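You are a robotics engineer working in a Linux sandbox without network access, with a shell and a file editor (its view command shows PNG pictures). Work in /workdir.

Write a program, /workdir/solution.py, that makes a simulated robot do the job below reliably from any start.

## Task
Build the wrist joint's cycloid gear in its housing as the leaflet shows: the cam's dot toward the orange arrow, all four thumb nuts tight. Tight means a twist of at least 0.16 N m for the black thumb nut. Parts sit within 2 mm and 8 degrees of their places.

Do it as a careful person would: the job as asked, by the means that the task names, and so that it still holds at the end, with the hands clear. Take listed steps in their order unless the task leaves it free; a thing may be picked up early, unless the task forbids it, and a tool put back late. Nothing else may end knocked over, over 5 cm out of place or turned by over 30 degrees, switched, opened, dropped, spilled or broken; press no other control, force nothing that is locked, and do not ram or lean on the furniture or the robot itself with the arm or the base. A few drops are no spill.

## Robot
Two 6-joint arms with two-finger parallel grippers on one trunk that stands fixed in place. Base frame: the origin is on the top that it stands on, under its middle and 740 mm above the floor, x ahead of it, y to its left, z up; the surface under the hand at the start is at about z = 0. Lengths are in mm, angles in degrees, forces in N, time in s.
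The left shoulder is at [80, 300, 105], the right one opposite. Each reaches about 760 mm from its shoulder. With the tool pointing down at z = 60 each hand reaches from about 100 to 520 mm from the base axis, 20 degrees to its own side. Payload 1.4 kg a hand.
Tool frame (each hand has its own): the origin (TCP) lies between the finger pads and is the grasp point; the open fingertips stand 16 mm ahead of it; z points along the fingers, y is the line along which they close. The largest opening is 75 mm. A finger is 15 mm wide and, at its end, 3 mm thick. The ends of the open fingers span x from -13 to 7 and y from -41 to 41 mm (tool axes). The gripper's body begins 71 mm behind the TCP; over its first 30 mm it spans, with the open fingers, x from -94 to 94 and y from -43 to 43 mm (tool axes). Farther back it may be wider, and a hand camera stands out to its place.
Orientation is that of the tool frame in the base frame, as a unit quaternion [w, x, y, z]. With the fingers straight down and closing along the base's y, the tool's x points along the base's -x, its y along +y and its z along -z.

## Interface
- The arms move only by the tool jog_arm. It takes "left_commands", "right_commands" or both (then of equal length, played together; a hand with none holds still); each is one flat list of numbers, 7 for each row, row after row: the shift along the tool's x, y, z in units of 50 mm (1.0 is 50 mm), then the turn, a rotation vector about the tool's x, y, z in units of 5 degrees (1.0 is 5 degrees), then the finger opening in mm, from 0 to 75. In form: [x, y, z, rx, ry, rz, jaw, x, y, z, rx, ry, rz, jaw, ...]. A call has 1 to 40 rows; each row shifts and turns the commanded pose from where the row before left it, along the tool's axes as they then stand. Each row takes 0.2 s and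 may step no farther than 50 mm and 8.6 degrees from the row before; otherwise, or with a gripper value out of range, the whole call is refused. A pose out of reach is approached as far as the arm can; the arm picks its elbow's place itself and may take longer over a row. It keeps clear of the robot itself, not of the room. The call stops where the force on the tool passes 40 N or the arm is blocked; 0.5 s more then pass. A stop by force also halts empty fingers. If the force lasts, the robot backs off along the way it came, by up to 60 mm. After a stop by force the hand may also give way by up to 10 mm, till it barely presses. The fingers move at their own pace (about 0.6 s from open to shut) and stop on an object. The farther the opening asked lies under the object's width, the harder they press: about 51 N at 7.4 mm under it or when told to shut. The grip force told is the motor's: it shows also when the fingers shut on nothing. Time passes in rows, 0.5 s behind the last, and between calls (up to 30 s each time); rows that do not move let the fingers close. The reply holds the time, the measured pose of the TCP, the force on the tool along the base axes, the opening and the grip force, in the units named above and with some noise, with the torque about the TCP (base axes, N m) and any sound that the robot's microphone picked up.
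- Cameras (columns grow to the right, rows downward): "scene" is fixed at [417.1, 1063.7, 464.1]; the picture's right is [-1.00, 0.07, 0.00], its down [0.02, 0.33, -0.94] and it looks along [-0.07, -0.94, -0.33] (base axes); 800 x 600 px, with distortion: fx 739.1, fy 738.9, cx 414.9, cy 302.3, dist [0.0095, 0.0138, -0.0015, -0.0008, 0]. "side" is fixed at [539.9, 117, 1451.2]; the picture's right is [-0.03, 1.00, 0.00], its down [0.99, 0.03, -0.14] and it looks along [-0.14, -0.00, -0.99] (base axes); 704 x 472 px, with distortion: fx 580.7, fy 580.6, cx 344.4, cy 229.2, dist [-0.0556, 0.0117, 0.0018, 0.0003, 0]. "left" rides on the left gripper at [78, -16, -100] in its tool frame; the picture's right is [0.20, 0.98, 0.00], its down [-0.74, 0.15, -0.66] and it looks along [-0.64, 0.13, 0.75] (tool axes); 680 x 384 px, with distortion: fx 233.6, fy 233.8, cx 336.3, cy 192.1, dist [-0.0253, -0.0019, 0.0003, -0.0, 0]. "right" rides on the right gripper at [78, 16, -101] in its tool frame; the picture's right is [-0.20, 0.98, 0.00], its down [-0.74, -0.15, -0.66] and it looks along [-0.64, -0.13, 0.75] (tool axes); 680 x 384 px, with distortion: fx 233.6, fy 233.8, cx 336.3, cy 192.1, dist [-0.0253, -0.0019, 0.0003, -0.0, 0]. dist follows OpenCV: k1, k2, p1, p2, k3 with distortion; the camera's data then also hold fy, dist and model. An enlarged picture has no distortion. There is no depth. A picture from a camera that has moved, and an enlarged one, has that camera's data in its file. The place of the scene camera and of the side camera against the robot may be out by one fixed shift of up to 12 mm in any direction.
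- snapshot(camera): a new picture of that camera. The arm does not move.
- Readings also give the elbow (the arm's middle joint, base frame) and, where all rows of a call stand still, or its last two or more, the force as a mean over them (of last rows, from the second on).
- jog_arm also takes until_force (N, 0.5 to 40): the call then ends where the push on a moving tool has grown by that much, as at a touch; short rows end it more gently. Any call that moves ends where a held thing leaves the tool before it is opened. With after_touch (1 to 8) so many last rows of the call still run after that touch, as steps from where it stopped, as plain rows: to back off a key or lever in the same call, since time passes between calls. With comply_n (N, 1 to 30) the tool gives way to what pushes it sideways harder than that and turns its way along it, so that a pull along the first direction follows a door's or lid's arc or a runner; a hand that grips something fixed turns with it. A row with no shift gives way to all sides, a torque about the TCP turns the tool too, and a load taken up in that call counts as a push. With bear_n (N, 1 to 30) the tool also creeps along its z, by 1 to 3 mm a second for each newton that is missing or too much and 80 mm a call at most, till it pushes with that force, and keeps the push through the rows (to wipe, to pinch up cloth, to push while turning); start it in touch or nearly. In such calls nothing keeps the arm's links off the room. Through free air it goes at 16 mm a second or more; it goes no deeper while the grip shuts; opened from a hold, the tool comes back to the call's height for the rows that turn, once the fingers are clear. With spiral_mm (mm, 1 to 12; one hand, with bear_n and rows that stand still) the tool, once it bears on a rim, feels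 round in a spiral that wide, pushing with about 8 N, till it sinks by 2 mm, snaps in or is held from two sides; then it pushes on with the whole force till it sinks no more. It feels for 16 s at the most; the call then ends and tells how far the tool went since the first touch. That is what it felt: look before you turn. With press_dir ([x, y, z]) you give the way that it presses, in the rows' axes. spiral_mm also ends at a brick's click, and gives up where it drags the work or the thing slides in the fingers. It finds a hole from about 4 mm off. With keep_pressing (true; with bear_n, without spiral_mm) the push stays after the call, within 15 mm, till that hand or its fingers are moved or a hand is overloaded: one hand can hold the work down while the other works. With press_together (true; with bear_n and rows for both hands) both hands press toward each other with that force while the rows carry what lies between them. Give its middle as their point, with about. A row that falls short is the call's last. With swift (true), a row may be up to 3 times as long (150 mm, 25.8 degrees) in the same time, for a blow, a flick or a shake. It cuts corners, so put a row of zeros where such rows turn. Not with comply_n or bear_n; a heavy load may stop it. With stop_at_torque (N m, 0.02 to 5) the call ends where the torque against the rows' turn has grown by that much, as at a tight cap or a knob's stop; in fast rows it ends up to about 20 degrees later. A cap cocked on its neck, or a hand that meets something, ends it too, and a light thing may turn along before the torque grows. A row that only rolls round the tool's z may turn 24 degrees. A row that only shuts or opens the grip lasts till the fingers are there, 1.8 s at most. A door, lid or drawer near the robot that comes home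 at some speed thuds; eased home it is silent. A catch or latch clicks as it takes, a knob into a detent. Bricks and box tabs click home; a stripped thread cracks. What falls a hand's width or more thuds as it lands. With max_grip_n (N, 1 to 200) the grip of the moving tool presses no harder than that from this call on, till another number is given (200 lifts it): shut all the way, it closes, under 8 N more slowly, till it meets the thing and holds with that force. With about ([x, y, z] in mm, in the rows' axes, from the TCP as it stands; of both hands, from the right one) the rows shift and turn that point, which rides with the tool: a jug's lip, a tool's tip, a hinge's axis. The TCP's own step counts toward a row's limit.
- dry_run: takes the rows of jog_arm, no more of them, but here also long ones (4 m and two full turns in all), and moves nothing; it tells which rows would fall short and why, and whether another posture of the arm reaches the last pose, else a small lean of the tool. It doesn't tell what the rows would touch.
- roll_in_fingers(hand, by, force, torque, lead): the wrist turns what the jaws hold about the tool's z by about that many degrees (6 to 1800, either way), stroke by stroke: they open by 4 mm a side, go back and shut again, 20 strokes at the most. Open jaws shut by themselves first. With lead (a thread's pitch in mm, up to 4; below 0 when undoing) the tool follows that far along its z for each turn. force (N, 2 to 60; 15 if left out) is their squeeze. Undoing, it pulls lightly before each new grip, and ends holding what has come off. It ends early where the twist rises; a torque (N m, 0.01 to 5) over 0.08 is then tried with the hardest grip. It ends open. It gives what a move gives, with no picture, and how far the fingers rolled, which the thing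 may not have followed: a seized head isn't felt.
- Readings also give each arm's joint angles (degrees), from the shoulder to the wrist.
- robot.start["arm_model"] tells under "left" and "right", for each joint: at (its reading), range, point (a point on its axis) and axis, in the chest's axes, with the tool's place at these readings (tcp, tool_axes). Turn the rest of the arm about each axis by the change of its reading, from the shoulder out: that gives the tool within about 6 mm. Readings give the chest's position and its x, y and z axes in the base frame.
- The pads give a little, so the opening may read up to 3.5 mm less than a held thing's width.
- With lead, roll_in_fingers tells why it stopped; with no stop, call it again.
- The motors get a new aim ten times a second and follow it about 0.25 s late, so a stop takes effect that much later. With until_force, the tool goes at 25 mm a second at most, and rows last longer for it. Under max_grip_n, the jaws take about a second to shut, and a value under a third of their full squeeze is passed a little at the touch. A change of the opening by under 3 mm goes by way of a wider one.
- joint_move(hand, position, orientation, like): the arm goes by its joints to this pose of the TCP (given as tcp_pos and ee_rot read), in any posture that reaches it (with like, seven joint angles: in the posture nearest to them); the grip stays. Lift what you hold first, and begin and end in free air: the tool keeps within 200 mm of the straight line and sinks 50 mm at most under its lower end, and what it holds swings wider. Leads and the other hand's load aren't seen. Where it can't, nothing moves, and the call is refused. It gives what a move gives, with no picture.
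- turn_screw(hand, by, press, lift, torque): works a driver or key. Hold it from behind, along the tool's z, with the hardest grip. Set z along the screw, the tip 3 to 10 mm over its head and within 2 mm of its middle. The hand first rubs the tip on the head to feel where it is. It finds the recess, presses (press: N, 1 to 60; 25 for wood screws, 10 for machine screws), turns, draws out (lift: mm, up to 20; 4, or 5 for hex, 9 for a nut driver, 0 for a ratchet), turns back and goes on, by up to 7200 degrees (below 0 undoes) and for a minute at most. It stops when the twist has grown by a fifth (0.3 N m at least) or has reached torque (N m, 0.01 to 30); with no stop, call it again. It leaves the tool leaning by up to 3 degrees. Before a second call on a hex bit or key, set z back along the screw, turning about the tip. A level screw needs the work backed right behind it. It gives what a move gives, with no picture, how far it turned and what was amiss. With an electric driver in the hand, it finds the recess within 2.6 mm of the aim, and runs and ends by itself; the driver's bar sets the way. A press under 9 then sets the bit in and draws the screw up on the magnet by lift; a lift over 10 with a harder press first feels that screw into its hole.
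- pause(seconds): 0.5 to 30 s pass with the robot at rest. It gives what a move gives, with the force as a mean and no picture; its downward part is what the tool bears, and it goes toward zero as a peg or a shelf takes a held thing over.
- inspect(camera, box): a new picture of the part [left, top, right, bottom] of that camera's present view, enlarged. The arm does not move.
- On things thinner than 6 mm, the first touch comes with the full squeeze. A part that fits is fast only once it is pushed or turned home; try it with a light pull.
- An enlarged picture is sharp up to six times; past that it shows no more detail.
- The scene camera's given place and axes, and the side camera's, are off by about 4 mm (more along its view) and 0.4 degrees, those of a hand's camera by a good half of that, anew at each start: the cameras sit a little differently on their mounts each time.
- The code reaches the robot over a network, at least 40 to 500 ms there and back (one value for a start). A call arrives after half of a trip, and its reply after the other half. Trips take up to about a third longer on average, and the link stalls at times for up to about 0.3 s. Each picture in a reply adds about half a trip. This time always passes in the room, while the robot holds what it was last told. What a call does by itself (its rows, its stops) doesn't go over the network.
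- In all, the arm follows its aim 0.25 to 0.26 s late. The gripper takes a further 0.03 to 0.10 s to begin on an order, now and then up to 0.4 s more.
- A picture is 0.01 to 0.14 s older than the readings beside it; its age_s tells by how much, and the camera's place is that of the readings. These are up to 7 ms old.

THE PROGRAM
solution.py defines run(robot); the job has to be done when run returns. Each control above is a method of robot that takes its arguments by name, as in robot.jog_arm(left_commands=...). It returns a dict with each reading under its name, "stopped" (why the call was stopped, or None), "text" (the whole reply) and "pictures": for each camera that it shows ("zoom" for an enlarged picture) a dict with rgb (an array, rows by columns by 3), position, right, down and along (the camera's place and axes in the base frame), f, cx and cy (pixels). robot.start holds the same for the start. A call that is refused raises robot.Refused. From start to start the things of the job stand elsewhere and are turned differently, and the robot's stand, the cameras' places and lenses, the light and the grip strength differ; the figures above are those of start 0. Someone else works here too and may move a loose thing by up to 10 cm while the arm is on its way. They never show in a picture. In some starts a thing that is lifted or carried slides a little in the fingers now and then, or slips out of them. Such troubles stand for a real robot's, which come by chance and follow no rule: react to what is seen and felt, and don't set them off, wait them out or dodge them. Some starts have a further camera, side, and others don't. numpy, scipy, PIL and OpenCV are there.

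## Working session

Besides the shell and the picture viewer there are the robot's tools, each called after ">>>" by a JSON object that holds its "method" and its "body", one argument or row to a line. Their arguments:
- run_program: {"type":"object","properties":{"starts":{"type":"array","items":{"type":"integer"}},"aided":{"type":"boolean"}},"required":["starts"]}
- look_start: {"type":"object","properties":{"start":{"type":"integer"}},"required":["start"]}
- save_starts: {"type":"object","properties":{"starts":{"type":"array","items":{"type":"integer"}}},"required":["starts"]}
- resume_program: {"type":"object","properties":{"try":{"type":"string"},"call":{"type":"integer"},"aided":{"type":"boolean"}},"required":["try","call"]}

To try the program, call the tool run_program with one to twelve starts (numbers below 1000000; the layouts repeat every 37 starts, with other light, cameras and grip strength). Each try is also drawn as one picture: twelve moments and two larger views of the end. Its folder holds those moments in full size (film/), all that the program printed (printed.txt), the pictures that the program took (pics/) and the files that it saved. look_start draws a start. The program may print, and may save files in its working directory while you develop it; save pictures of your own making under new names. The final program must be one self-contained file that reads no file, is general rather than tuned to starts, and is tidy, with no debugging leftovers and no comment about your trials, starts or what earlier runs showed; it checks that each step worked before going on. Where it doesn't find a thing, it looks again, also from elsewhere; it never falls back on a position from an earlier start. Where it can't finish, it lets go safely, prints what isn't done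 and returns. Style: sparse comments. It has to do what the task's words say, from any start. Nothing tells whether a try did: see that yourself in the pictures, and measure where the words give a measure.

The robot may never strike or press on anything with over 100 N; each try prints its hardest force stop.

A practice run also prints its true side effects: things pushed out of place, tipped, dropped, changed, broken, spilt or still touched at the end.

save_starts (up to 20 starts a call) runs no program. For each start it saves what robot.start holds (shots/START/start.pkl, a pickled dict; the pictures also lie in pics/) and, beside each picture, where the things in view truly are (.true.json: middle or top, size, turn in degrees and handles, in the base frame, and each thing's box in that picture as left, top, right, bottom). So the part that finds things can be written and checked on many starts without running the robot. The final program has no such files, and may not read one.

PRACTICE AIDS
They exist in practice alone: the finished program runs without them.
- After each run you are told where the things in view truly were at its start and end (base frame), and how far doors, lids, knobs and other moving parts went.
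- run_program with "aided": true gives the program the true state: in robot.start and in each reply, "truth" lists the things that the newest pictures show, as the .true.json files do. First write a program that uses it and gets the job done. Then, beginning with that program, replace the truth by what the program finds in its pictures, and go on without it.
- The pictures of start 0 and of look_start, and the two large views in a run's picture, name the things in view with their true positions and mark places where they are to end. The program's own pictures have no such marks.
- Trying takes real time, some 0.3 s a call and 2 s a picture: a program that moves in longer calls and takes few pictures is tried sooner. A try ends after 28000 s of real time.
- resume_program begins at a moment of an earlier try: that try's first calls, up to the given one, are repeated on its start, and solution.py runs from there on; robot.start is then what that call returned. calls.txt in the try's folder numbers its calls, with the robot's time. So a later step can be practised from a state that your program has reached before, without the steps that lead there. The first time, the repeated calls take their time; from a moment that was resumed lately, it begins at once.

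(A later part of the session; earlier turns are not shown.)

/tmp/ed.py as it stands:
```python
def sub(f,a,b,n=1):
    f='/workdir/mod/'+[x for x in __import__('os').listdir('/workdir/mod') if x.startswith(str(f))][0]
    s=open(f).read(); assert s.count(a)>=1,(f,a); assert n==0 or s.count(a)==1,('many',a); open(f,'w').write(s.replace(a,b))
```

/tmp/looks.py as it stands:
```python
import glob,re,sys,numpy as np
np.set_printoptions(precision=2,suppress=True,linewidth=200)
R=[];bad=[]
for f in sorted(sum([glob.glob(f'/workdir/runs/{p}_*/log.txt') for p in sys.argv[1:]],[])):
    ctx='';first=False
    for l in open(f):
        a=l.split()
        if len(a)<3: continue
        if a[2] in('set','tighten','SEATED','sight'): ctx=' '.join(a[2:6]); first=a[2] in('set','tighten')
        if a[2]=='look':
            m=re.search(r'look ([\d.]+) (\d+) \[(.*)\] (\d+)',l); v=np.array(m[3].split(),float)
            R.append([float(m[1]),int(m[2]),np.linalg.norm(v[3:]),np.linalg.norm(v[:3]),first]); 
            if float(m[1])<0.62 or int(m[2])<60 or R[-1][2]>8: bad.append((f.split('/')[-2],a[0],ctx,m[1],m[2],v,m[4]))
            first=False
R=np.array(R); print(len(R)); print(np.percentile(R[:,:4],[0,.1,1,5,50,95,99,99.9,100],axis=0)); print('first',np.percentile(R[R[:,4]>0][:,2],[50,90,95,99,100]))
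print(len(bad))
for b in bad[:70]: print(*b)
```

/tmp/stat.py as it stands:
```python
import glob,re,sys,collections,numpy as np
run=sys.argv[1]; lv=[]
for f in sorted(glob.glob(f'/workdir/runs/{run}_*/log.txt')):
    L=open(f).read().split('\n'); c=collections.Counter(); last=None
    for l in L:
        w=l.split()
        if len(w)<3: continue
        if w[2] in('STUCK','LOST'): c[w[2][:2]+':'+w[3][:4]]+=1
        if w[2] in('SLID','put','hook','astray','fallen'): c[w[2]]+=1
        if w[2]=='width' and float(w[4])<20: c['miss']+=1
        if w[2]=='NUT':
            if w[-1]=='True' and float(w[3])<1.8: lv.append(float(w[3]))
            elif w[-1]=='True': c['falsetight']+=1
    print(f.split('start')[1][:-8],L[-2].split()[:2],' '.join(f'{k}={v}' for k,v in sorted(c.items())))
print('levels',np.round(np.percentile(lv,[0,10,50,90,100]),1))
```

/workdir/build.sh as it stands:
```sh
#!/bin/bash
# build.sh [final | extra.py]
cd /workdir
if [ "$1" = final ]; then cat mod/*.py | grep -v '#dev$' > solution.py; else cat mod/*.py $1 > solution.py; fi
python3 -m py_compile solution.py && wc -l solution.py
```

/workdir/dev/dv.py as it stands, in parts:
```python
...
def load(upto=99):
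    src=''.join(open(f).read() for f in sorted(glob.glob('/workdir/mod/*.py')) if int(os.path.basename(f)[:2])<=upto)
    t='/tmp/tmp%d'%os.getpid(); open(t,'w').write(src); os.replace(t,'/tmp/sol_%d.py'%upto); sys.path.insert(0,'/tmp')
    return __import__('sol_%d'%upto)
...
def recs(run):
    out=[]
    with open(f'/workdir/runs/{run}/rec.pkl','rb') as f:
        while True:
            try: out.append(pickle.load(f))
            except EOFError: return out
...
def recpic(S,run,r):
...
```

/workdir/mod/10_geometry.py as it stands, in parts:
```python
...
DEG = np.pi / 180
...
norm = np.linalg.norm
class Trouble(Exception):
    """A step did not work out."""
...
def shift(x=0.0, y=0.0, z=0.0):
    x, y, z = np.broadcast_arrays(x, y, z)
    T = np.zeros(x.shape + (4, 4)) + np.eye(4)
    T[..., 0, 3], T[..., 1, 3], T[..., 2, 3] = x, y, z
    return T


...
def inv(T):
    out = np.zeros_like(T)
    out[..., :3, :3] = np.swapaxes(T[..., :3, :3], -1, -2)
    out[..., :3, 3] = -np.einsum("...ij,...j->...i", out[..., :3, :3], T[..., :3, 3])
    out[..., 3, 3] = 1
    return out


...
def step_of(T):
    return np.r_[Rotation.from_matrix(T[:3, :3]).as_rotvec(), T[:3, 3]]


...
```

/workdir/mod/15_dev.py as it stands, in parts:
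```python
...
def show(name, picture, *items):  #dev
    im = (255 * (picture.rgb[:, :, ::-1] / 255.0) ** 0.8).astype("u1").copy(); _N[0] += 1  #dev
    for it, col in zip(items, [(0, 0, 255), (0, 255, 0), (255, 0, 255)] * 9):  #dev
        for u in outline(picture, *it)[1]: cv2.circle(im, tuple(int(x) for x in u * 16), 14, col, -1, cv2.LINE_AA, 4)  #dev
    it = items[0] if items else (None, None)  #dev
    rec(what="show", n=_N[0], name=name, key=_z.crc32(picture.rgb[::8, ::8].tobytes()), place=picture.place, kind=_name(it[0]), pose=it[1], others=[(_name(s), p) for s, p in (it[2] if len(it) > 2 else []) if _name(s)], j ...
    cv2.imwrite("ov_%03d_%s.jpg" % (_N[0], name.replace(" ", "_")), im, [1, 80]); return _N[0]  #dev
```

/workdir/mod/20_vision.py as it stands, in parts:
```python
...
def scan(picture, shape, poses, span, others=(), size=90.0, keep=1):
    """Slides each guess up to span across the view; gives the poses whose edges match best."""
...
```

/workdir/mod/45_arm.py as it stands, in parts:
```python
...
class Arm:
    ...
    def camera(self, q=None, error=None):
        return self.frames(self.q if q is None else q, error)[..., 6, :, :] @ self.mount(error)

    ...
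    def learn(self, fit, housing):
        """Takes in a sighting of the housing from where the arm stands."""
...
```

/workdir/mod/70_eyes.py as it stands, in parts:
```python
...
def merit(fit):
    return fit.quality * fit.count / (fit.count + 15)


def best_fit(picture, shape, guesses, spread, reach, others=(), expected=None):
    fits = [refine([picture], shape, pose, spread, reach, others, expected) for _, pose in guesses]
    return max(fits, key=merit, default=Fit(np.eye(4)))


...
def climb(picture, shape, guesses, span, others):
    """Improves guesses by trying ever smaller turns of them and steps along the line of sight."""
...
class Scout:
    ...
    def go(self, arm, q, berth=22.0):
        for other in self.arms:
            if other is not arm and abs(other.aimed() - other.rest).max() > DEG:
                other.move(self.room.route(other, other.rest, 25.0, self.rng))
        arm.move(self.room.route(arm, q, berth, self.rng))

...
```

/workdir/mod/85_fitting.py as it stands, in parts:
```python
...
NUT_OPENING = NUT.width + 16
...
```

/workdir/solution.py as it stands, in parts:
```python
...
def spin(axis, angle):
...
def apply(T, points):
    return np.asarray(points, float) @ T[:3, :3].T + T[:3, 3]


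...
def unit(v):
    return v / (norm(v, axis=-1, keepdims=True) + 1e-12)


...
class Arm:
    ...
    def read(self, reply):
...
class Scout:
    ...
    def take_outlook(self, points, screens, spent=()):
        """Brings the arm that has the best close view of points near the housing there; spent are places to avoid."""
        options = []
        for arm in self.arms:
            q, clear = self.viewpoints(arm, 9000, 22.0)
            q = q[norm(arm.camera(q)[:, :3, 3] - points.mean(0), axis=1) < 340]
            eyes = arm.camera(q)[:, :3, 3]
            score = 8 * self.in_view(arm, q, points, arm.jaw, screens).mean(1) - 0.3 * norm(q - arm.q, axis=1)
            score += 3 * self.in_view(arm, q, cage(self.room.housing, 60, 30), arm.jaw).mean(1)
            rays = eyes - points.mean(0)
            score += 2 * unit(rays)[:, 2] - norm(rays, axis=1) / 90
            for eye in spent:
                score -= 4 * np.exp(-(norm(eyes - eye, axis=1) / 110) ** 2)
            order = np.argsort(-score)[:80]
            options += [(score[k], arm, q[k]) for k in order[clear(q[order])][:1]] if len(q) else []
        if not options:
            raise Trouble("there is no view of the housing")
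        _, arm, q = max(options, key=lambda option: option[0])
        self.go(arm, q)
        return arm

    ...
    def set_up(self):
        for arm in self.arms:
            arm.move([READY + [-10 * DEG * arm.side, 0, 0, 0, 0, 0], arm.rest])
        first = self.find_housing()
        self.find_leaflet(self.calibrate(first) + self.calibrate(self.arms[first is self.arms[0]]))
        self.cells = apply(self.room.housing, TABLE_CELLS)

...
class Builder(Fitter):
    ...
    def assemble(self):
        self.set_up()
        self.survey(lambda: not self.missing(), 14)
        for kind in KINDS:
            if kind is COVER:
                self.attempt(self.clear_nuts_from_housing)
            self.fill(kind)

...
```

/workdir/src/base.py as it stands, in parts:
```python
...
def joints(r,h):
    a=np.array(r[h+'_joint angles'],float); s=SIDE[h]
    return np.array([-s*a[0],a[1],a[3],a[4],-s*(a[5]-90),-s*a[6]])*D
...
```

```bash
cd /workdir && python3 /tmp/looks.py 03[0-4] 02[6-9] >/dev/null; sed -i 's/bad\[:70\]/[b for b in bad if "cover" not in b[2]][:40]/' /tmp/looks.py; python3 /tmp/looks.py 03[2-4] | tail -22; d=$(ls -d runs/*start199 | tail -1); echo $d; n=$(grep -n "STUCK roller (1, 0)" $d/log.txt | head -1 | cut -d: -f1); sed -n "$((n-45)),$((n+3))p" $d/log.txt | cut -c1-170; cat /tmp/ed.py
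```

```text
4926
[[  0.46  36.     0.04   0.  ]
 [  0.58  40.85   0.05   0.01]
 [  0.66  55.25   0.1    0.02]
 [  0.7  135.     0.19   0.03]
 [  0.8  318.     0.78   0.14]
 [  0.9  607.75   2.68   0.65]
 [  0.95 671.     3.86   0.92]
 [  0.97 723.15   5.87   1.37]
 [  0.99 759.     6.64   1.59]]
first [2.08 3.51 4.06 5.5  6.64]
79
033_start392 964.8 set thumb nut 2 0.58 259 [-0.26 -0.24 -0.44 -3.48 -0.18 -1.53] 414
033_start392 1169.1 tighten 0 right 20 0.52 310 [-0.95 -0.47  0.02  0.9  -6.1  -1.3 ] 512
033_start392 1171.1 tighten 0 right 20 0.47 310 [-0.64 -0.28  0.42 -0.3  -5.49 -2.15] 514
033_start392 1173.0 tighten 0 right 20 0.46 310 [-0.79 -0.43  0.18  0.42 -5.87 -1.61] 516
033_start392 1174.9 tighten 0 right 20 0.53 311 [-0.98 -0.46 -0.1   0.97 -6.12 -1.28] 518
034_start199 580.0 set roller 7 left 0.61 450 [ 0.13 -0.09  0.14 -0.38  0.23  0.5 ] 174
034_start254 978.5 set thumb nut 2 0.61 264 [-0.06  0.11  0.09 -2.15 -1.67  0.51] 375
runs/034_start199
 582.4   94     settle [-0.95  0.31 -1.63] -> [ 0.55 -1.1   0.99]
 583.4   94     settle [ 0.55 -1.1   0.99] -> [-0.22 -0.47  0.74]
 584.4   94     settle [-0.22 -0.47  0.74] -> [-0.32  0.08 -0.25]
 584.4   94   hold roller 0.75 36 [-0.02 -0.01 -0.05] [-0.01  0.17  0.01] 175
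 584.4   94   look 0.68 454 [-0.16 -0.06  0.27 -0.52 -0.37  0.73] 176
 584.4   94   miss [-0.27 -0.17 -0.16  1.19 -0.82 18.87] lag [-0.15 -0.41 -0.25  0.24 -0.06 -0.21]
 586.8   94     settle [-1.12  0.91 -0.37] -> [-0.06  1.09 -0.24]
 587.7   94     settle [-0.06  1.09 -0.24] -> [ 1.15 -0.16  0.61]
 588.7   94     settle [ 1.15 -0.16  0.61] -> [ 0.72 -0.35 -0.8 ]
 588.7   95   look 0.71 426 [-0.2  -0.08  0.11  0.91 -0.14  0.64] 177
 588.7   95   miss [ 0.04 -0.24  0.32  0.83  1.54 19.69] lag [ 0.09  0.06 -0.56  0.35  0.18  0.14]
 590.9   95     settle [-0.96 -1.48 -1.17] -> [-0.13  0.02 -0.31]
 590.9   95   look 0.67 433 [-0.   -0.07  0.11  0.4  -0.11  0.62] 178
 590.9   95   miss [ 0.17  0.05 -0.11  0.56  0.41 19.43] lag [-0.12  0.16 -0.57  0.49 -0.03 -0.27]
 593.9   95     push 6.5 [-0.67 -1.06  0.07  4.77 -3.56 14.61] [0.5 1.2 1.6]
 595.3   95     push 2.61 [-1.   -1.45  0.28  6.11 -5.13 10.78] [ 1.9  0.4 -0.1]
 596.7   95     push -1.22 [-1.36 -1.56  0.24  6.68 -5.51  7.44] [ 0.3 -0.6  0.4]
 598.3   95     push -4.5 [-1.65 -1.73  0.34  7.02 -6.05  3.02] [ 1.4 -2.   0.4]
 599.7   95     push -4.5 [-1.76 -1.74  0.3   6.76 -6.51  3.12] [ 0.5 -0.9 -0.4]
 599.7   95 STUCK roller (0, 0) [-6.06  7.17  3.12]
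 601.3   95     steer [-5.58  6.64 19.47] -> [-5.65  2.43 -6.82] lag [ 0.29 -0.13 -0.36  0.62 -0.04  0.46] [-0.6  1.7 -1.4]
 601.3   95   look 0.7 412 [-0.03 -0.    0.17  0.56 -0.3   1.02] 179
 601.3   95   miss [ 0.96  1.71 -0.36 -4.35  3.31 15.88] lag [-0.04 -0.09 -0.21  0.53 -0.33  0.16]
 603.4   95     settle [ 4.06 -3.63  2.66] -> [ 1.9  -3.4   1.75]
 604.5   95     settle [ 1.9  -3.4   1.75] -> [ 2.06 -1.75  2.29]
 605.5   95     settle [ 2.06 -1.75  2.29] -> [-1.4  -0.   -0.57]
 605.5   96   SLID [ -0.72 -10.53   6.48  -0.3   -0.41   1.54]
 605.5   96   hold roller 0.86 35 [0. 0. 0.] [ 0. -0. -0.] 180
 605.5   96   look 0.69 439 [-0.15 -0.04  0.24 -0.17 -0.27  0.55] 181
 605.5   96   miss [ -0.87 -10.84   6.65   0.54  -0.75  20.91] lag [-0.13 -0.23 -0.38  0.27 -0.02  0.03]
 608.5   96     settle [-0.48  0.77 -2.41] -> [ 0.48  1.15 -0.45]
 609.5   96     settle [ 0.48  1.15 -0.45] -> [ 1.09 -1.13 -0.02]
 610.5   96     settle [ 1.09 -1.13 -0.02] -> [-0.11  1.26  0.04]
 610.5   97   hold roller 0.72 39 [-0.5  -0.42  0.41] [-0.06 -0.21  0.57] 182
 610.5   97   look 0.76 437 [ 0.01  0.    0.13 -0.45 -0.    0.26] 183
 610.5   97   miss [ 0.21 -0.1   0.82  1.3  -1.25 18.97] lag [ 0.08 -0.07 -0.44  0.28  0.13  0.13]
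 613.0   97     settle [-1.19  1.35 -0.49] -> [-0.17  0.45 -0.52]
 613.0   97   hold roller 0.65 40 [-0.75 -0.27  1.01] [0.07 0.41 0.34] 184
 613.0   98   look 0.75 434 [-0.01 -0.03  0.25 -1.29 -0.24  0.45] 185
 613.0   98   miss [ 0.14  0.52 -0.22  0.89 -0.95 18.73] lag [ 0.02 -0.07 -0.33  0.24  0.07  0.06]
 616.1   98     push 6.5 [-1.27 -1.93  0.26  6.29 -4.42 14.48] [1.  1.1 2.2]
 617.4   98     push 2.48 [-1.16 -1.94  0.3   6.91 -4.47  9.77] [ 0.6 -1.   1.5]
 618.8   98     push -2.23 [-1.42 -2.04  0.33  6.92 -4.32  5.05] [ 0.6 -0.4  1. ]
 620.2   98     push -4.5 [-1.09 -1.94  0.44  7.41 -4.3   2.36] [0.6 0.2 0.2]
 621.6   98     push -4.5 [-1.09 -1.79  0.45  7.47 -3.69  1.17] [ 1.2 -1.2  0.6]
 621.6   98 STUCK roller (1, 0) [-5.96  4.43  1.17]
 623.1   98     steer [-5.43  4.14 21.35] -> [-3.48  3.65 -5.81] lag [-0.37 -0.22 -0.53  1.19 -0.03 -0.23] [-1.6  0.3 -1. ]
 623.1   98   hold roller 0.88 68 [-0.77 -0.38  1.27] [0.11 1.42 0.43] 186
 623.1   98   look 0.75 468 [-0.04 -0.01  0.11 -0.38 -0.07  0.35] 187
def sub(f,a,b,n=1):
    f='/workdir/mod/'+[x for x in __import__('os').listdir('/workdir/mod') if x.startswith(str(f))][0]
    s=open(f).read(); assert s.count(a)>=1,(f,a); assert n==0 or s.count(a)==1,('many',a); open(f,'w').write(s.replace(a,b))
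```

```bash
cd /workdir && python3 - <<'E'
import sys; sys.path.insert(0,'/tmp')
from ed import sub
sub(70,'''    def look_at_housing(self, arm, guess, doubt=1.0):
        """Where the housing shows from here; that takes up what the calibration leaves."""
        closed''','''    def sight_housing(self, arm, guess, doubt):
        """Fits the housing as far as it is built, searching wider after a poor match; None if it does not show."""
        closed''')
sub(70,'''        return fit.pose if fit.quality > 0.55 and fit.count > 30 else guess
''','''        if fit.quality < 0.68 and fit.count > 100:
            guesses = climb(picture, shape, scan(picture, shape, [guess], 18, others, size=130, keep=4), 6, others)
            wide = best_fit(picture, shape, guesses, [0.02, 0.02, 0.02, 8, 8, 8], 2.5, others, guess)
            log("  WIDE", wide.quality, wide.count, step_of(inv(guess) @ wide.pose) / [DEG, DEG, DEG, 1, 1, 1], show("wide", picture, (shape, wide.pose, others)))  #dev
            if merit(wide) > merit(fit) + 0.08:
                fit = wide
        return fit if fit.quality > 0.55 and fit.count > 30 else None

    def look_at_housing(self, arm, guess, doubt=1.0):
        """Where the housing shows from here; that takes up what the calibration leaves."""
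        fit = self.sight_housing(arm, guess, doubt)
        return fit.pose if fit else guess

    def locate_housing(self, arm):
        """The first look before work on the housing; if it shows far from its place, the calibration learns from it."""
        fit = self.sight_housing(arm, self.room.housing, 1.0)
        if fit is None:
            raise Trouble(f"the {arm.name} camera does not find the housing")
        seen = inv(arm.camera()) @ fit.pose
        if norm((fit.pose - self.room.housing)[:3, 3]) > 6:
            arm.learn(fit, self.room.housing)
            log("RELEARN", arm.name, (fit.pose - self.room.housing)[:3, 3], "->", (arm.camera() @ seen - self.room.housing)[:3, 3], arm.error[:6] / DEG, arm.error[6:9], arm.error[9:12] / DEG, arm.error[12:], "chi", arm.chi)  #dev
        return arm.camera() @ seen
''')
sub(85,"housing = first_seen = self.look_at_housing(arm, room.housing)","housing = first_seen = self.locate_housing(arm)")
sub(85,'''        arm.jaw, housing = NUT_OPENING, room.housing
        self.go(arm, arm.joints(shift(z=25) @ thing.pose @ options[0]))
        twisted = False
''','''        arm.jaw = NUT_OPENING
        self.go(arm, arm.joints(shift(z=25) @ thing.pose @ options[0]))
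        housing, twisted = self.locate_housing(arm), False
''')
E
grep -n "look_at_housing\|locate_housing" mod/*.py | cut -c1-150; sed -n 1,60p mod/60_room.py | head -5; grep -n "def route" -A32 mod/60_room.py
```

```text
mod/70_eyes.py:216:    def look_at_housing(self, arm, guess, doubt=1.0):
mod/70_eyes.py:221:    def locate_housing(self, arm):
mod/80_hands.py:28:            correction = room.housing @ inv(self.look_at_housing(looker, room.housing))
mod/80_hands.py:39:        return self.look_at_housing(arm, room.housing) @ inv(room.housing) @ pose if blind else pose
mod/85_fitting.py:39:        housing = first_seen = self.locate_housing(arm)
mod/85_fitting.py:58:                housing = self.look_at_housing(arm, first_seen, 0.35 if kind is COVER else 0.7)
mod/85_fitting.py:67:            housing = self.look_at_housing(arm, first_seen, 0.35 if kind is COVER else 0.7)
mod/85_fitting.py:79:            miss = inv(housing) @ self.look_at_housing(arm, housing, 2.0)
mod/85_fitting.py:81:            miss = self.misfit(arm, thing, self.look_at_housing(arm, housing))
mod/85_fitting.py:110:            housing = self.look_at_housing(arm, room.housing)
mod/85_fitting.py:186:        housing, twisted = self.locate_housing(arm), False
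mod/85_fitting.py:188:            housing = self.look_at_housing(arm, housing)
# ---------------------------------------------------------------- what stands where

class Room:
    def __init__(self, arms):
        self.arms = arms
91:    def route(self, arm, goal, berth, rng):
92-        """Corners of a short way in joint space that keeps a berth, less only near its ends."""
93-        load, jaw = arm.cargo(), max(arm.jaw, arm.width)
94-        ends = np.array([arm.aimed(), goal])
95-        end_gaps = self.clearance(arm, ends, jaw, load)
96-        end_tools = arm.tool(ends)
97-        weights = np.array([1, 1, 0.8, 0.7, 0.6, 0.5])
98-
99-        def free(q):
100-            away = norm(arm.tool(q)[:, None, :3, 3] - end_tools[:, :3, 3], axis=-1)
101-            needed = np.minimum(berth, (end_gaps - 1 - 0.15 * end_gaps.clip(0) + 0.08 * away).min(1))
102-            return self.clearance(arm, q, jaw, load, enough=berth + 1) >= needed
103-
104-        def passable(a, b):
105-            return free(np.linspace(a, b, 3 + int(norm((b - a) * weights) / DEG / 1.2))).all()
106-
107-        if passable(*ends):
108-            return ends[1:]
109-        raised = np.vstack([arm.joints(shift(z=rise) @ end_tools @ spin(1, -lean * DEG))
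110-                            for rise, lean in ((30, 0), (60, 0), (60, 12), (110, 15), (170, 30))])
111-        swung = np.vstack([ends + np.array([turn, -rise, 0, 0, 0, 0]) * DEG for turn, rise in product((-8, 8), (1.5, 12))])
112-        nodes = np.r_[ends, raised[~np.isnan(raised[:, 0])], swung.clip(LOWEST, HIGHEST)]
113-        checked = {}
114-        for spread in (0.1, 0.25, 0.5):
115-            blend = rng.random((40, 1))
116-            extra = ends[0] + blend * (ends[1] - ends[0])
117-            extra[:, 1:4] += rng.random((40, 1)) * (READY[1:4] - extra[:, 1:4])
118-            extra = np.clip(extra + rng.normal(0, spread, extra.shape), LOWEST, HIGHEST)
119-            extra = extra[(arm.strain(extra) < 0.5) & (extra[:, 1:4].sum(1) < 3.6)]
120-            nodes = np.r_[nodes, extra[free(extra)]]
121-            lengths = norm((nodes[:, None] - nodes) * weights, axis=-1) + 0.05
122-            for _ in range(60):
123-                for edge, good in checked.items():
```

```bash
cd /workdir && python3 - <<'E'
import sys; sys.path.insert(0,'/tmp')
from ed import sub
sub(85,'''        arm.jaw = NUT_OPENING
        self.go(arm, arm.joints(shift(z=25) @ thing.pose @ options[0]))
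        housing, twisted = self.locate_housing(arm), False
''','''        arm.jaw, housing = NUT_OPENING, room.housing
        self.go(arm, arm.joints(shift(z=25) @ thing.pose @ options[0]))
        twisted = False
''')
E
./build.sh; python3 - <<'E'
s=open('/workdir/solution.py').read()
a="""        self.set_up()
"""
assert s.count(a)==1
s=s.replace(a,a+"""        for arm in self.arms:
            way = unit((self.room.housing[:3, 3] - arm.foot) * (1, 1, 0))
            way = apply(spin(2, round(self.room.housing[0, 3] / 7) % 4 * np.pi / 2), way)
            arm.error[6:9] -= 9.5 * way; log("INJECT", arm.name, way)
""")
open('/workdir/solution.py','w').write(s)
E
python3 -m py_compile solution.py
```

```text
2485 solution.py
```

>>> {"method": "run_program", "body": {
  "starts": [1007,134,139,124]
}}

```text
start 1007: the program ran to its end; ended at 1844 s after 1381 calls; force stops 0; side effects: none; picture: runs/037_start1007/film.png
truly, at the start (base frame, mm): eccentric cam middle [386.0, 10.0, 9.0], turned -77.0 degrees; bronze roller middle [482.0, 108.0, 8.0], turned 11.0 degrees; bronze roller middle [562.0, 225.0, 8.0], turned -44.0 degrees; bronze roller middle [685.0, 179.0, 8.0], turned 31.0 degrees; bronze roller middle [477.0, 297.0, 8.0], turned 157.0 degrees; bronze roller middle [281.0, 175.0, 8.0], turned 159.0 degrees; bronze roller middle [465.0, 231.0, 8.0], turned -117.0 degrees; bronze roller middle [519.0, 162.0, 8.0], turned 30.0 degrees; bronze roller middle [566.0, 164.0, 8.0], turned -145.0 degrees; cycloid disc middle [281.0, 272.0, 12.0], turned 48.0 degrees; output flange middle [130.0, 162.0, 20.0], turned -69.0 degrees; ball bearing middle [293.0, -259.0, 5.0], turned -130.0 degrees; gear cover middle [242.0,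 -65.0, 11.0], turned -119.0 degrees; black thumb nut middle [163.0, -169.0, 8.0], turned 2.0 degrees; black thumb nut middle [71.0, 68.0, 8.0], turned -61.0 degrees; black thumb nut middle [49.0, -71.0, 8.0], turned -10.0 degrees
truly, at the end (base frame, mm): eccentric cam middle [356.0, 122.0, 65.0], turned -134.0 degrees; bronze roller middle [332.0, 98.0, 64.0], turned -15.0 degrees; bronze roller middle [331.0, 149.0, 64.0], turned -49.0 degrees; bronze roller middle [321.0, 124.0, 64.0], turned 10.0 degrees; bronze roller middle [383.0, 149.0, 64.0], turned -169.0 degrees; bronze roller middle [393.0, 124.0, 64.0], turned 163.0 degrees; bronze roller middle [357.0, 87.0, 64.0], turned -131.0 degrees; bronze roller middle [383.0, 98.0, 64.0], turned 24.0 degrees; bronze roller middle [357.0, 160.0, 64.0], turned -142.0 degrees; cycloid disc middle [356.0, 121.0, 68.0], turned 71.0 degrees; output flange middle [357.0, 124.0, 94.0], turned -84.0 degrees; ball bearing middle [357.0, 124.0, 90.0], turned -85.0 degrees; gear cover middle [358.0, 124.0, 97.0], turned -45.0 degrees; black thumb nut middle [357.0, 194.0, 101.0], turned -23.0 degrees; black thumb nut middle [357.0, 53.0, 101.0], turned 45.0 degrees; black thumb nut middle [428.0, 124.0, 101.0], turned -160.0 degrees
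The gear is built.

start 134: the program ran to its end; ended at 2182 s after 1542 calls; force stops 0; side effects: none; picture: runs/037_start134/film.png
truly, at the start (base frame, mm): eccentric cam middle [209.0, 88.0, 9.0], turned 134.0 degrees; bronze roller middle [378.0, 34.0, 8.0], turned 121.0 degrees; bronze roller middle [290.0, 84.0, 8.0], turned 97.0 degrees; bronze roller middle [253.0, -82.0, 8.0], turned -16.0 degrees; bronze roller middle [227.0, 234.0, 8.0], turned 56.0 degrees; bronze roller middle [220.0, -154.0, 8.0], turned -10.0 degrees; bronze roller middle [169.0, -89.0, 8.0], turned 84.0 degrees; bronze roller middle [373.0, 225.0, 8.0], turned -35.0 degrees; bronze roller middle [253.0, -17.0, 8.0], turned 112.0 degrees; cycloid disc middle [363.0, 300.0, 12.0], turned 149.0 degrees; output flange middle [440.0, -279.0, 20.0], turned -66.0 degrees; ball bearing middle [729.0, -313.0, 5.0], turned -87.0 degrees; gear cover middle [537.0, -180.0, 11.0], turned -36.0 degrees; black thumb nut middle [748.0, -158.0, 8.0], turned -161.0 degrees; black thumb nut middle [531.0, -422.0, 8.0], turned -58.0 degrees; black thumb nut middle [625.0, -255.0, 8.0], turned -17.0 degrees
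truly, at the end (base frame, mm): eccentric cam middle [373.0, -69.0, 65.0], turned -45.0 degrees; bronze roller middle [397.0, -93.0, 64.0], turned 84.0 degrees; bronze roller middle [371.0, -31.0, 64.0], turned 153.0 degrees; bronze roller middle [408.0, -67.0, 64.0], turned 19.0 degrees; bronze roller middle [371.0, -103.0, 64.0], turned -7.0 degrees; bronze roller middle [335.0, -67.0, 64.0], turned -9.0 degrees; bronze roller middle [346.0, -41.0, 64.0], turned 60.0 degrees; bronze roller middle [346.0, -93.0, 64.0], turned -90.0 degrees; bronze roller middle [397.0, -41.0, 64.0], turned 97.0 degrees; cycloid disc middle [374.0, -69.0, 68.0], turned 109.0 degrees; output flange middle [371.0, -67.0, 94.0], turned -45.0 degrees; ball bearing middle [372.0, -67.0, 90.0], turned -40.0 degrees; gear cover middle [372.0, -67.0, 97.0], turned -45.0 degrees; black thumb nut middle [371.0, 4.0, 101.0], turned -85.0 degrees; black thumb nut middle [371.0, -138.0, 101.0], turned -3.0 degrees; black thumb nut middle [442.0, -67.0, 101.0], turned -35.0 degrees
Mishap: the right arm was stopped: stopped in row 3 (right hand): the held thing left the tool; the commanded pose is now the measured one.
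Mishap: no free way for the left arm.
Mishap: the right arm was stopped: stopped in row 4 (right hand): the held thing left the tool; the commanded pose is now the measured one.
The gear is built.

start 139: the program ran to its end; ended at 1968 s after 1579 calls; force stops 0; side effects: none; picture: runs/037_start139/film.png
truly, at the start (base frame, mm): eccentric cam middle [160.0, 185.0, 9.0], turned -28.0 degrees; bronze roller middle [204.0, 58.0, 8.0], turned -157.0 degrees; bronze roller middle [294.0, 102.0, 8.0], turned 149.0 degrees; bronze roller middle [87.0, -10.0, 8.0], turned 4.0 degrees; bronze roller middle [340.0, 273.0, 8.0], turned -106.0 degrees; bronze roller middle [303.0, 54.0, 8.0], turned 47.0 degrees; bronze roller middle [292.0, 146.0, 8.0], turned -41.0 degrees; bronze roller middle [403.0, 58.0, 8.0], turned 79.0 degrees; bronze roller middle [256.0, 71.0, 8.0], turned -81.0 degrees; cycloid disc middle [232.0, -88.0, 12.0], turned -156.0 degrees; output flange middle [408.0, -255.0, 20.0], turned -63.0 degrees; ball bearing middle [769.0, -174.0, 5.0], turned 75.0 degrees; gear cover middle [534.0, -154.0, 11.0], turned 134.0 degrees; black thumb nut middle [491.0, -447.0, 8.0], turned 54.0 degrees; black thumb nut middle [492.0, -23.0, 8.0], turned -97.0 degrees; black thumb nut middle [485.0, -282.0, 8.0], turned -177.0 degrees
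truly, at the end (base frame, mm): eccentric cam middle [373.0, -69.0, 65.0], turned -45.0 degrees; bronze roller middle [345.0, -42.0, 64.0], turned 177.0 degrees; bronze roller middle [371.0, -31.0, 64.0], turned 113.0 degrees; bronze roller middle [346.0, -93.0, 64.0], turned -61.0 degrees; bronze roller middle [407.0, -67.0, 64.0], turned 12.0 degrees; bronze roller middle [335.0, -67.0, 64.0], turned -15.0 degrees; bronze roller middle [397.0, -93.0, 64.0], turned 66.0 degrees; bronze roller middle [397.0, -42.0, 64.0], turned -105.0 degrees; cycloid disc middle [374.0, -68.0, 68.0], turned -148.0 degrees; output flange middle [371.0, -67.0, 94.0], turned -45.0 degrees; ball bearing middle [372.0, -67.0, 90.0], turned 91.0 degrees; gear cover middle [372.0, -67.0, 97.0], turned 135.0 degrees; black thumb nut middle [371.0, -138.0, 101.0], turned 61.0 degrees; black thumb nut middle [442.0, -67.0, 101.0], turned -122.0 degrees; black thumb nut middle [301.0, -67.0, 101.0], turned -175.0 degrees; black thumb nut middle [371.0, 4.0, 101.0], turned 119.0 degrees
The gear is built.

start 124: the program ran to its end; ended at 1706 s after 1321 calls; force stops 0; side effects: none; picture: runs/037_start124/film.png
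truly, at the start (base frame, mm): eccentric cam middle [236.0, 176.0, 9.0], turned -56.0 degrees; bronze roller middle [460.0, 320.0, 8.0], turned 48.0 degrees; bronze roller middle [223.0, 246.0, 8.0], turned -45.0 degrees; bronze roller middle [367.0, 316.0, 8.0], turned -1.0 degrees; bronze roller middle [439.0, 293.0, 8.0], turned -164.0 degrees; bronze roller middle [559.0, 258.0, 8.0], turned -52.0 degrees; bronze roller middle [587.0, 233.0, 8.0], turned -23.0 degrees; bronze roller middle [460.0, 243.0, 8.0], turned 120.0 degrees; bronze roller middle [391.0, 241.0, 8.0], turned -80.0 degrees; cycloid disc middle [371.0, 440.0, 12.0], turned -137.0 degrees; output flange middle [194.0, 119.0, 20.0], turned 67.0 degrees; ball bearing middle [181.0, -257.0, 5.0], turned -125.0 degrees; gear cover middle [283.0, -49.0, 11.0], turned -132.0 degrees; black thumb nut middle [259.0, 81.0, 8.0], turned -76.0 degrees; black thumb nut middle [224.0, -210.0, 8.0], turned -166.0 degrees; black thumb nut middle [86.0, -2.0, 8.0], turned -73.0 degrees
truly, at the end (base frame, mm): eccentric cam middle [356.0, 122.0, 65.0], turned -135.0 degrees; bronze roller middle [357.0, 160.0, 64.0], turned 21.0 degrees; bronze roller middle [383.0, 98.0, 64.0], turned -89.0 degrees; bronze roller middle [382.0, 149.0, 64.0], turned -36.0 degrees; bronze roller middle [393.0, 124.0, 64.0], turned -170.0 degrees; bronze roller middle [321.0, 124.0, 64.0], turned -75.0 degrees; bronze roller middle [332.0, 149.0, 64.0], turned -49.0 degrees; bronze roller middle [357.0, 87.0, 64.0], turned 106.0 degrees; bronze roller middle [332.0, 98.0, 64.0], turned -108.0 degrees; cycloid disc middle [356.0, 123.0, 68.0], turned -135.0 degrees; output flange middle [357.0, 124.0, 94.0], turned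 71.0 degrees; ball bearing middle [358.0, 124.0, 90.0], turned -80.0 degrees; gear cover middle [357.0, 124.0, 97.0], turned -45.0 degrees; black thumb nut middle [357.0, 53.0, 101.0], turned 66.0 degrees; black thumb nut middle [286.0, 124.0, 101.0], turned -167.0 degrees; black thumb nut middle [428.0, 124.0, 101.0], turned -30.0 degrees
The gear is built.
```

```bash
cd /workdir && ./build.sh final; for r in runs/037_*; do echo == $r; grep -E -B1 "INJECT|WIDE|RELEARN" $r/log.txt | grep -E "INJECT|WIDE|RELEARN| look " | cut -c1-230 | head -16; echo "wide count $(grep -c WIDE $r/log.txt) stuck $(grep -c STUCK $r/log.txt)"; done; python3 /tmp/stat.py 037 | cut -c1-250
```

```text
2412 solution.py
== runs/037_start1007
  70.0   25 INJECT left [ 0.87 -0.5   0.  ]
  70.0   25 INJECT right [0.58 0.82 0.  ]
 228.8   93   look 0.23 571 [ 0.14 -0.17 -0.13  2.09 -5.42 -1.31] 211
 228.8   94   WIDE 0.76 568 [  0.    -0.06  -0.13   2.3  -12.93  -1.57] 212
 228.8   94 RELEARN left [-10.74   7.56  -1.57] -> [-1.33  1.59 -0.79] [ 0.35  0.66 -0.69  4.06  0.4   4.85] [15.39 -1.25 -5.72] [-0.22  0.28  0.36] [-0.34  1.38 -0.25] chi [ 6.49  7.01  1.13 11.16  7.64  9.38  6.39]
 719.0  152   look 0.31 385 [-0.7  -0.47  0.18  3.31  1.27 -3.62] 358
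 719.0  153   WIDE 0.73 486 [-0.09  0.17  0.16 11.68 -0.36 -0.93] 359
 719.0  153 RELEARN right [-8.55 -7.97 -0.93] -> [-1.85 -0.3  -0.14] [ 0.    0.54 -0.95  0.96  1.67 -0.61] [-0.53  2.9  -4.45] [-0.02  0.14 -0.3 ] [ 0.71 -1.67 -3.63] chi [13.92  7.66  8.74  9.34  7.52  3.6   5.94]
 830.8  164   look 0.66 280 [ 0.11  0.07  0.05 -0.18  0.16  0.58] 384
 830.8  166   WIDE 0.69 280 [ 0.13  0.1   0.13 -0.21  0.19  0.56] 385
1185.3  184   look 0.62 229 [-0.65 -0.15  0.03  0.2  -3.62 -0.65] 451
1185.3  185   WIDE 0.74 229 [-0.86 -0.2   0.2  -0.13 -3.87 -0.93] 452
1365.7  191   look 0.66 241 [ 0.19  0.05  0.02 -0.38  0.03  0.37] 476
1365.7  192   WIDE 0.73 244 [-0.05 -0.06  0.11 -1.06 -0.25 -0.04] 477
1686.5  202   look 0.68 277 [ 0.04 -0.17 -0.04 -0.17 -0.13 -0.03] 513
1686.5  204   WIDE 0.68 278 [ 0.05 -0.21 -0.03 -0.14 -0.12 -0.04] 514
wide count 9 stuck 0
== runs/037_start124
  70.9   24 INJECT left [-0.5  -0.86  0.  ]
  70.9   24 INJECT right [ 0.82 -0.58  0.  ]
 153.2   56   look 0.47 621 [ 0.53  0.2   0.2  -6.49 -1.95 -3.69] 111
 153.2   57   WIDE 0.85 613 [ 0.14 -0.04 -0.23 -7.72 -3.43 -1.35] 112
 153.2   58 RELEARN left [ 3.02  7.88 -1.35] -> [-0.65 -0.46 -0.54] [ 0.61  0.59 -0.51 -0.56  1.1   0.13] [-4.62  2.85 -0.21] [-0.21  0.09  0.31] [ 0.77  1.49 -1.43] chi [4.4  9.23 4.9  8.14 8.65 6.51 3.47]
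wide count 1 stuck 1
== runs/037_start134
  79.5   27 INJECT left [-0.65  0.76  0.  ]
  79.5   27 INJECT right [-0.81 -0.59  0.  ]
 161.9   54   look 0.44 692 [ 0.3   0.12  0.28  0.48  6.39 -0.25] 89
 161.9   55   WIDE 0.83 698 [-0.48  0.34 -0.17  1.83  7.32 -1.21] 90
 161.9   55 RELEARN right [ 6.47  3.88 -1.21] -> [-0.6  -0.66 -0.47] [-0.61  0.7  -1.73  2.96 -1.75 -1.66] [ 7.67 -2.14 -6.63] [-0.13 -0.14 -0.16] [ 0.6   2.17 -1.51] chi [4.25 6.21 6.06 2.87 4.3  5.57 3.92]
 589.4  105   look 0.64 453 [-0.14 -0.07  0.2  -1.92  0.72  0.2 ] 205
 589.4  107   WIDE 0.68 453 [-0.13 -0.07  0.23 -1.96  0.69  0.22] 206
 596.2  107   look 0.67 428 [-0.19  0.03  0.23 -1.6   0.8   0.09] 208
 596.2  109   WIDE 0.68 428 [-0.21  0.04  0.25 -1.62  0.78  0.08] 209
1070.7  175   look 0.51 346 [0.41 0.09 0.09 0.18 2.07 3.11] 363
1070.7  176   WIDE 0.79 353 [-0.53 -0.51 -0.4   8.11 -1.18 -2.04] 364
1070.7  176 RELEARN left [ 4.9  -6.57 -2.04] -> [-1.1   0.48 -1.3 ] [ 0.88  0.59 -0.27 -0.74  1.57  3.21] [-4.4  -0.47 -2.08] [ 0.   -0.37  0.27] [1.82 2.73 3.86] chi [9.76 8.72 9.21 5.44 8.73 7.17 8.63]
1450.6  198   look 0.67 310 [ 0.02 -0.03  0.01 -0.    0.04  0.17] 428
1450.6  199   WIDE 0.69 310 [ 0.03 -0.03  0.01  0.    0.04  0.17] 429
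wide count 5 stuck 1
== runs/037_start139
  73.7   27 INJECT left [0.76 0.65 0.  ]
  73.7   27 INJECT right [-0.59  0.8   0.  ]
 195.8   72   look 0.22 707 [-0.41 -0.13 -0.09  4.22 -1.67  0.24] 151
 195.8   74   WIDE 0.89 707 [ 0.4   0.2  -0.1   8.69 -1.64 -0.29] 152
 195.8   74 RELEARN right [ 4.97 -7.32 -0.29] -> [-0.33  0.42 -0.19] [ 0.22  0.2  -0.73  0.02  1.39  1.51] [-1.34 -0.75 -2.9 ] [ 0.17 -0.17 -0.26] [ 1.59  0.76 -1.31] chi [5.16 5.38 7.62 5.17 6.3  4.64 3.25]
 530.2  116   look 0.27 493 [-0.03 -0.46  0.22  0.85 -5.21 -1.09] 259
 530.2  117   WIDE 0.66 551 [-0.44 -0.26 -0.08 -2.28 -9.5   2.63] 260
 530.2  117 RELEARN left [-8.35 -5.08  2.63] -> [-1.23  0.91  1.46] [-0.17  0.39 -0.02  2.27 -1.33  2.07] [ 8.16 -1.49 -1.57] [-0.33 -0.16 -0.18] [-0.45  0.1   4.35] chi [5.56 7.22 4.25 3.32 5.94 4.79 8.53]
 821.6  159   look 0.61 204 [-0.39  0.36 -0.59 -1.24  0.41  0.78] 365
 821.6  160   WIDE 0.74 200 [-0.24 -0.82 -0.38 -2.27  0.53  0.63] 366
1824.8  200   look 0.68 209 [-0.07 -0.08  0.08 -0.28 -0.32 -0.05] 519
1824.8  202   WIDE 0.73 209 [ 0.69 -0.37 -0.06 -0.02  0.18  0.24] 520
1880.7  203   look 0.67 209 [-0.01 -0.03  0.04 -0.03  0.02 -0.21] 526
1880.7  205   WIDE 0.75 208 [ 0.65 -0.27 -0.01  0.17  0.48  0.01] 527
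wide count 5 stuck 2
1007 ['1840.1', '213'] LO:bear=1 LO:cam=2 LO:roll=15 put=3
124 ['1701.9', '162'] LO:cam=1 LO:roll=3 LO:thum=1 ST:roll=1 put=2
134 ['2175.9', '221'] LO:cam=1 LO:roll=3 LO:thum=2 ST:roll=1 hook=2 put=7
139 ['1961.8', '207'] LO:roll=20 ST:bear=2 hook=4 put=1
levels [-1.2 -0.6 -0.3  0.1  0.4]
```

```bash
cd /workdir && cat > /tmp/cap.py <<'E'
import sys,os; sys.path.insert(0,'/workdir/dev'); os.chdir('/tmp')
from dv import *
S=load(); S.log=lambda *a:None; S.show=lambda *a:0
rng=np.random.default_rng(int(sys.argv[1]))
out=[]
for run in sys.argv[2:]:
    R=[r for r in recs(run) if r.get('name')=='look']
    for r in R[::max(1,len(R)//45)]:
        p=recpic(S,run,r); closed=r['kind']=='closed'; shape=S.CLOSED_HOUSING if closed else S.HOUSING
        d=S.unit(rng.normal(0,1,3)*(1,1,.5))*rng.uniform(5,14); off=S.shift(*d)
        others=[(next(k.shape for k in S.KINDS if k.name==n),off@q) for n,q in r['others']]
        guess=off@r['pose']
        g=S.scan(p,shape,[guess],5,others,size=200)+[(0,guess)]
        fit=S.best_fit(p,shape,g,np.array([0.008,0.008,0.008,2,2,2]),1.5,others,guess)
        g=S.climb(p,shape,S.scan(p,shape,[guess],18,others,size=130,keep=4),6,others)
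        wide=S.best_fit(p,shape,g,[0.02,0.02,0.02,8,8,8],2.5,others,guess)
        e=lambda f:np.linalg.norm((f.pose-r['pose'])[:3,3])
        out.append([closed,np.linalg.norm(d),fit.count,fit.quality,e(fit),wide.quality,e(wide),S.merit(wide)-S.merit(fit)])
np.save(f'/tmp/cap{sys.argv[1]}.npy',np.array(out))
E
(OMP_NUM_THREADS=1 timeout 550 python3 /tmp/cap.py 1 037_start1007 037_start134 & OMP_NUM_THREADS=1 timeout 550 python3 /tmp/cap.py 2 037_start139 037_start124; wait); python3 - <<'E'
import numpy as np
np.set_printoptions(precision=2,suppress=True,linewidth=200)
R=np.vstack([np.load(f'/tmp/cap{i}.npy') for i in (1,2)]); print(len(R))
R=R[R[:,2]>100]
print('narrow wrong (>3mm):',(R[:,4]>3).sum(),'of',len(R),' their quality',np.sort(R[R[:,4]>3,3])[-14:])
use=(R[:,3]<.68)&(R[:,7]>.08); err=np.where(use,R[:,6],R[:,4]); q=np.where(use,R[:,5],R[:,3])
print('accepted',(q>.55).sum(),'accepted but >2.5 mm off',((q>.55)&(err>2.5)).sum())
print(R[(q<=.55)|(err>2.5)])
E
```

```text
240
narrow wrong (>3mm): 176 of 237  their quality [0.54 0.55 0.55 0.56 0.56 0.57 0.57 0.6  0.61 0.63 0.64 0.65 0.67 0.88]
accepted 237 accepted but >2.5 mm off 7
[[  0.    13.54 549.     0.22  12.06   0.75   7.52   0.51]
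 [  0.     8.57 484.     0.23   4.32   0.72   8.96   0.47]
 [  1.     8.22 375.     0.39   5.12   0.76  10.     0.36]
 [  1.     7.6  162.     0.59   2.75   0.67   2.22   0.08]
 [  0.     5.83 703.     0.88   4.5    0.89   4.5    0.  ]
 [  0.     7.55 627.     0.48   0.85   0.84   3.01   0.35]
 [  1.     5.83 148.     0.64   3.03   0.67   3.79   0.03]]
```

```bash
cd /workdir && python3 - <<'E'
import sys; sys.path.insert(0,'/tmp')
from ed import sub
sub(70,"if fit.quality < 0.68 and fit.count > 100:","if fit.quality < 0.72 and fit.count > 100:")
E
./build.sh final && cp -r mod /tmp/mod_v36 && diff runs/035_start1007/solution.py solution.py; grep -n -E "\blog\(|\bshow\(|\brec\(|#dev|_NOW|open\(|pickle|INJECT|short run" solution.py
```

```text
2412 solution.py
1322,1323c1322,1323
<     def look_at_housing(self, arm, guess, doubt=1.0):
<         """Where the housing shows from here; that takes up what the calibration leaves."""
---
>     def sight_housing(self, arm, guess, doubt):
>         """Fits the housing as far as it is built, searching wider after a poor match; None if it does not show."""
1332c1332,1352
<         return fit.pose if fit.quality > 0.55 and fit.count > 30 else guess
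---
>         if fit.quality < 0.72 and fit.count > 100:
>             guesses = climb(picture, shape, scan(picture, shape, [guess], 18, others, size=130, keep=4), 6, others)
>             wide = best_fit(picture, shape, guesses, [0.02, 0.02, 0.02, 8, 8, 8], 2.5, others, guess)
>             if merit(wide) > merit(fit) + 0.08:
>                 fit = wide
>         return fit if fit.quality > 0.55 and fit.count > 30 else None
> 
>     def look_at_housing(self, arm, guess, doubt=1.0):
>         """Where the housing shows from here; that takes up what the calibration leaves."""
>         fit = self.sight_housing(arm, guess, doubt)
>         return fit.pose if fit else guess
> 
>     def locate_housing(self, arm):
>         """The first look before work on the housing; if it shows far from its place, the calibration learns from it."""
>         fit = self.sight_housing(arm, self.room.housing, 1.0)
>         if fit is None:
>             raise Trouble(f"the {arm.name} camera does not find the housing")
>         seen = inv(arm.camera()) @ fit.pose
>         if norm((fit.pose - self.room.housing)[:3, 3]) > 6:
>             arm.learn(fit, self.room.housing)
>         return arm.camera() @ seen
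2063c2083
<         housing = first_seen = self.look_at_housing(arm, room.housing)
---
>         housing = first_seen = self.locate_housing(arm)
142:            self.cache["tones"] = 90 * np.log(cv2.GaussianBlur(self.rgb.astype("f"), (0, 0), 0.8) + 20)
904:        red, green, blue = cv2.split(np.log(cv2.GaussianBlur(picture.rgb.astype("f"), (0, 0), 0.8) + 8))
```

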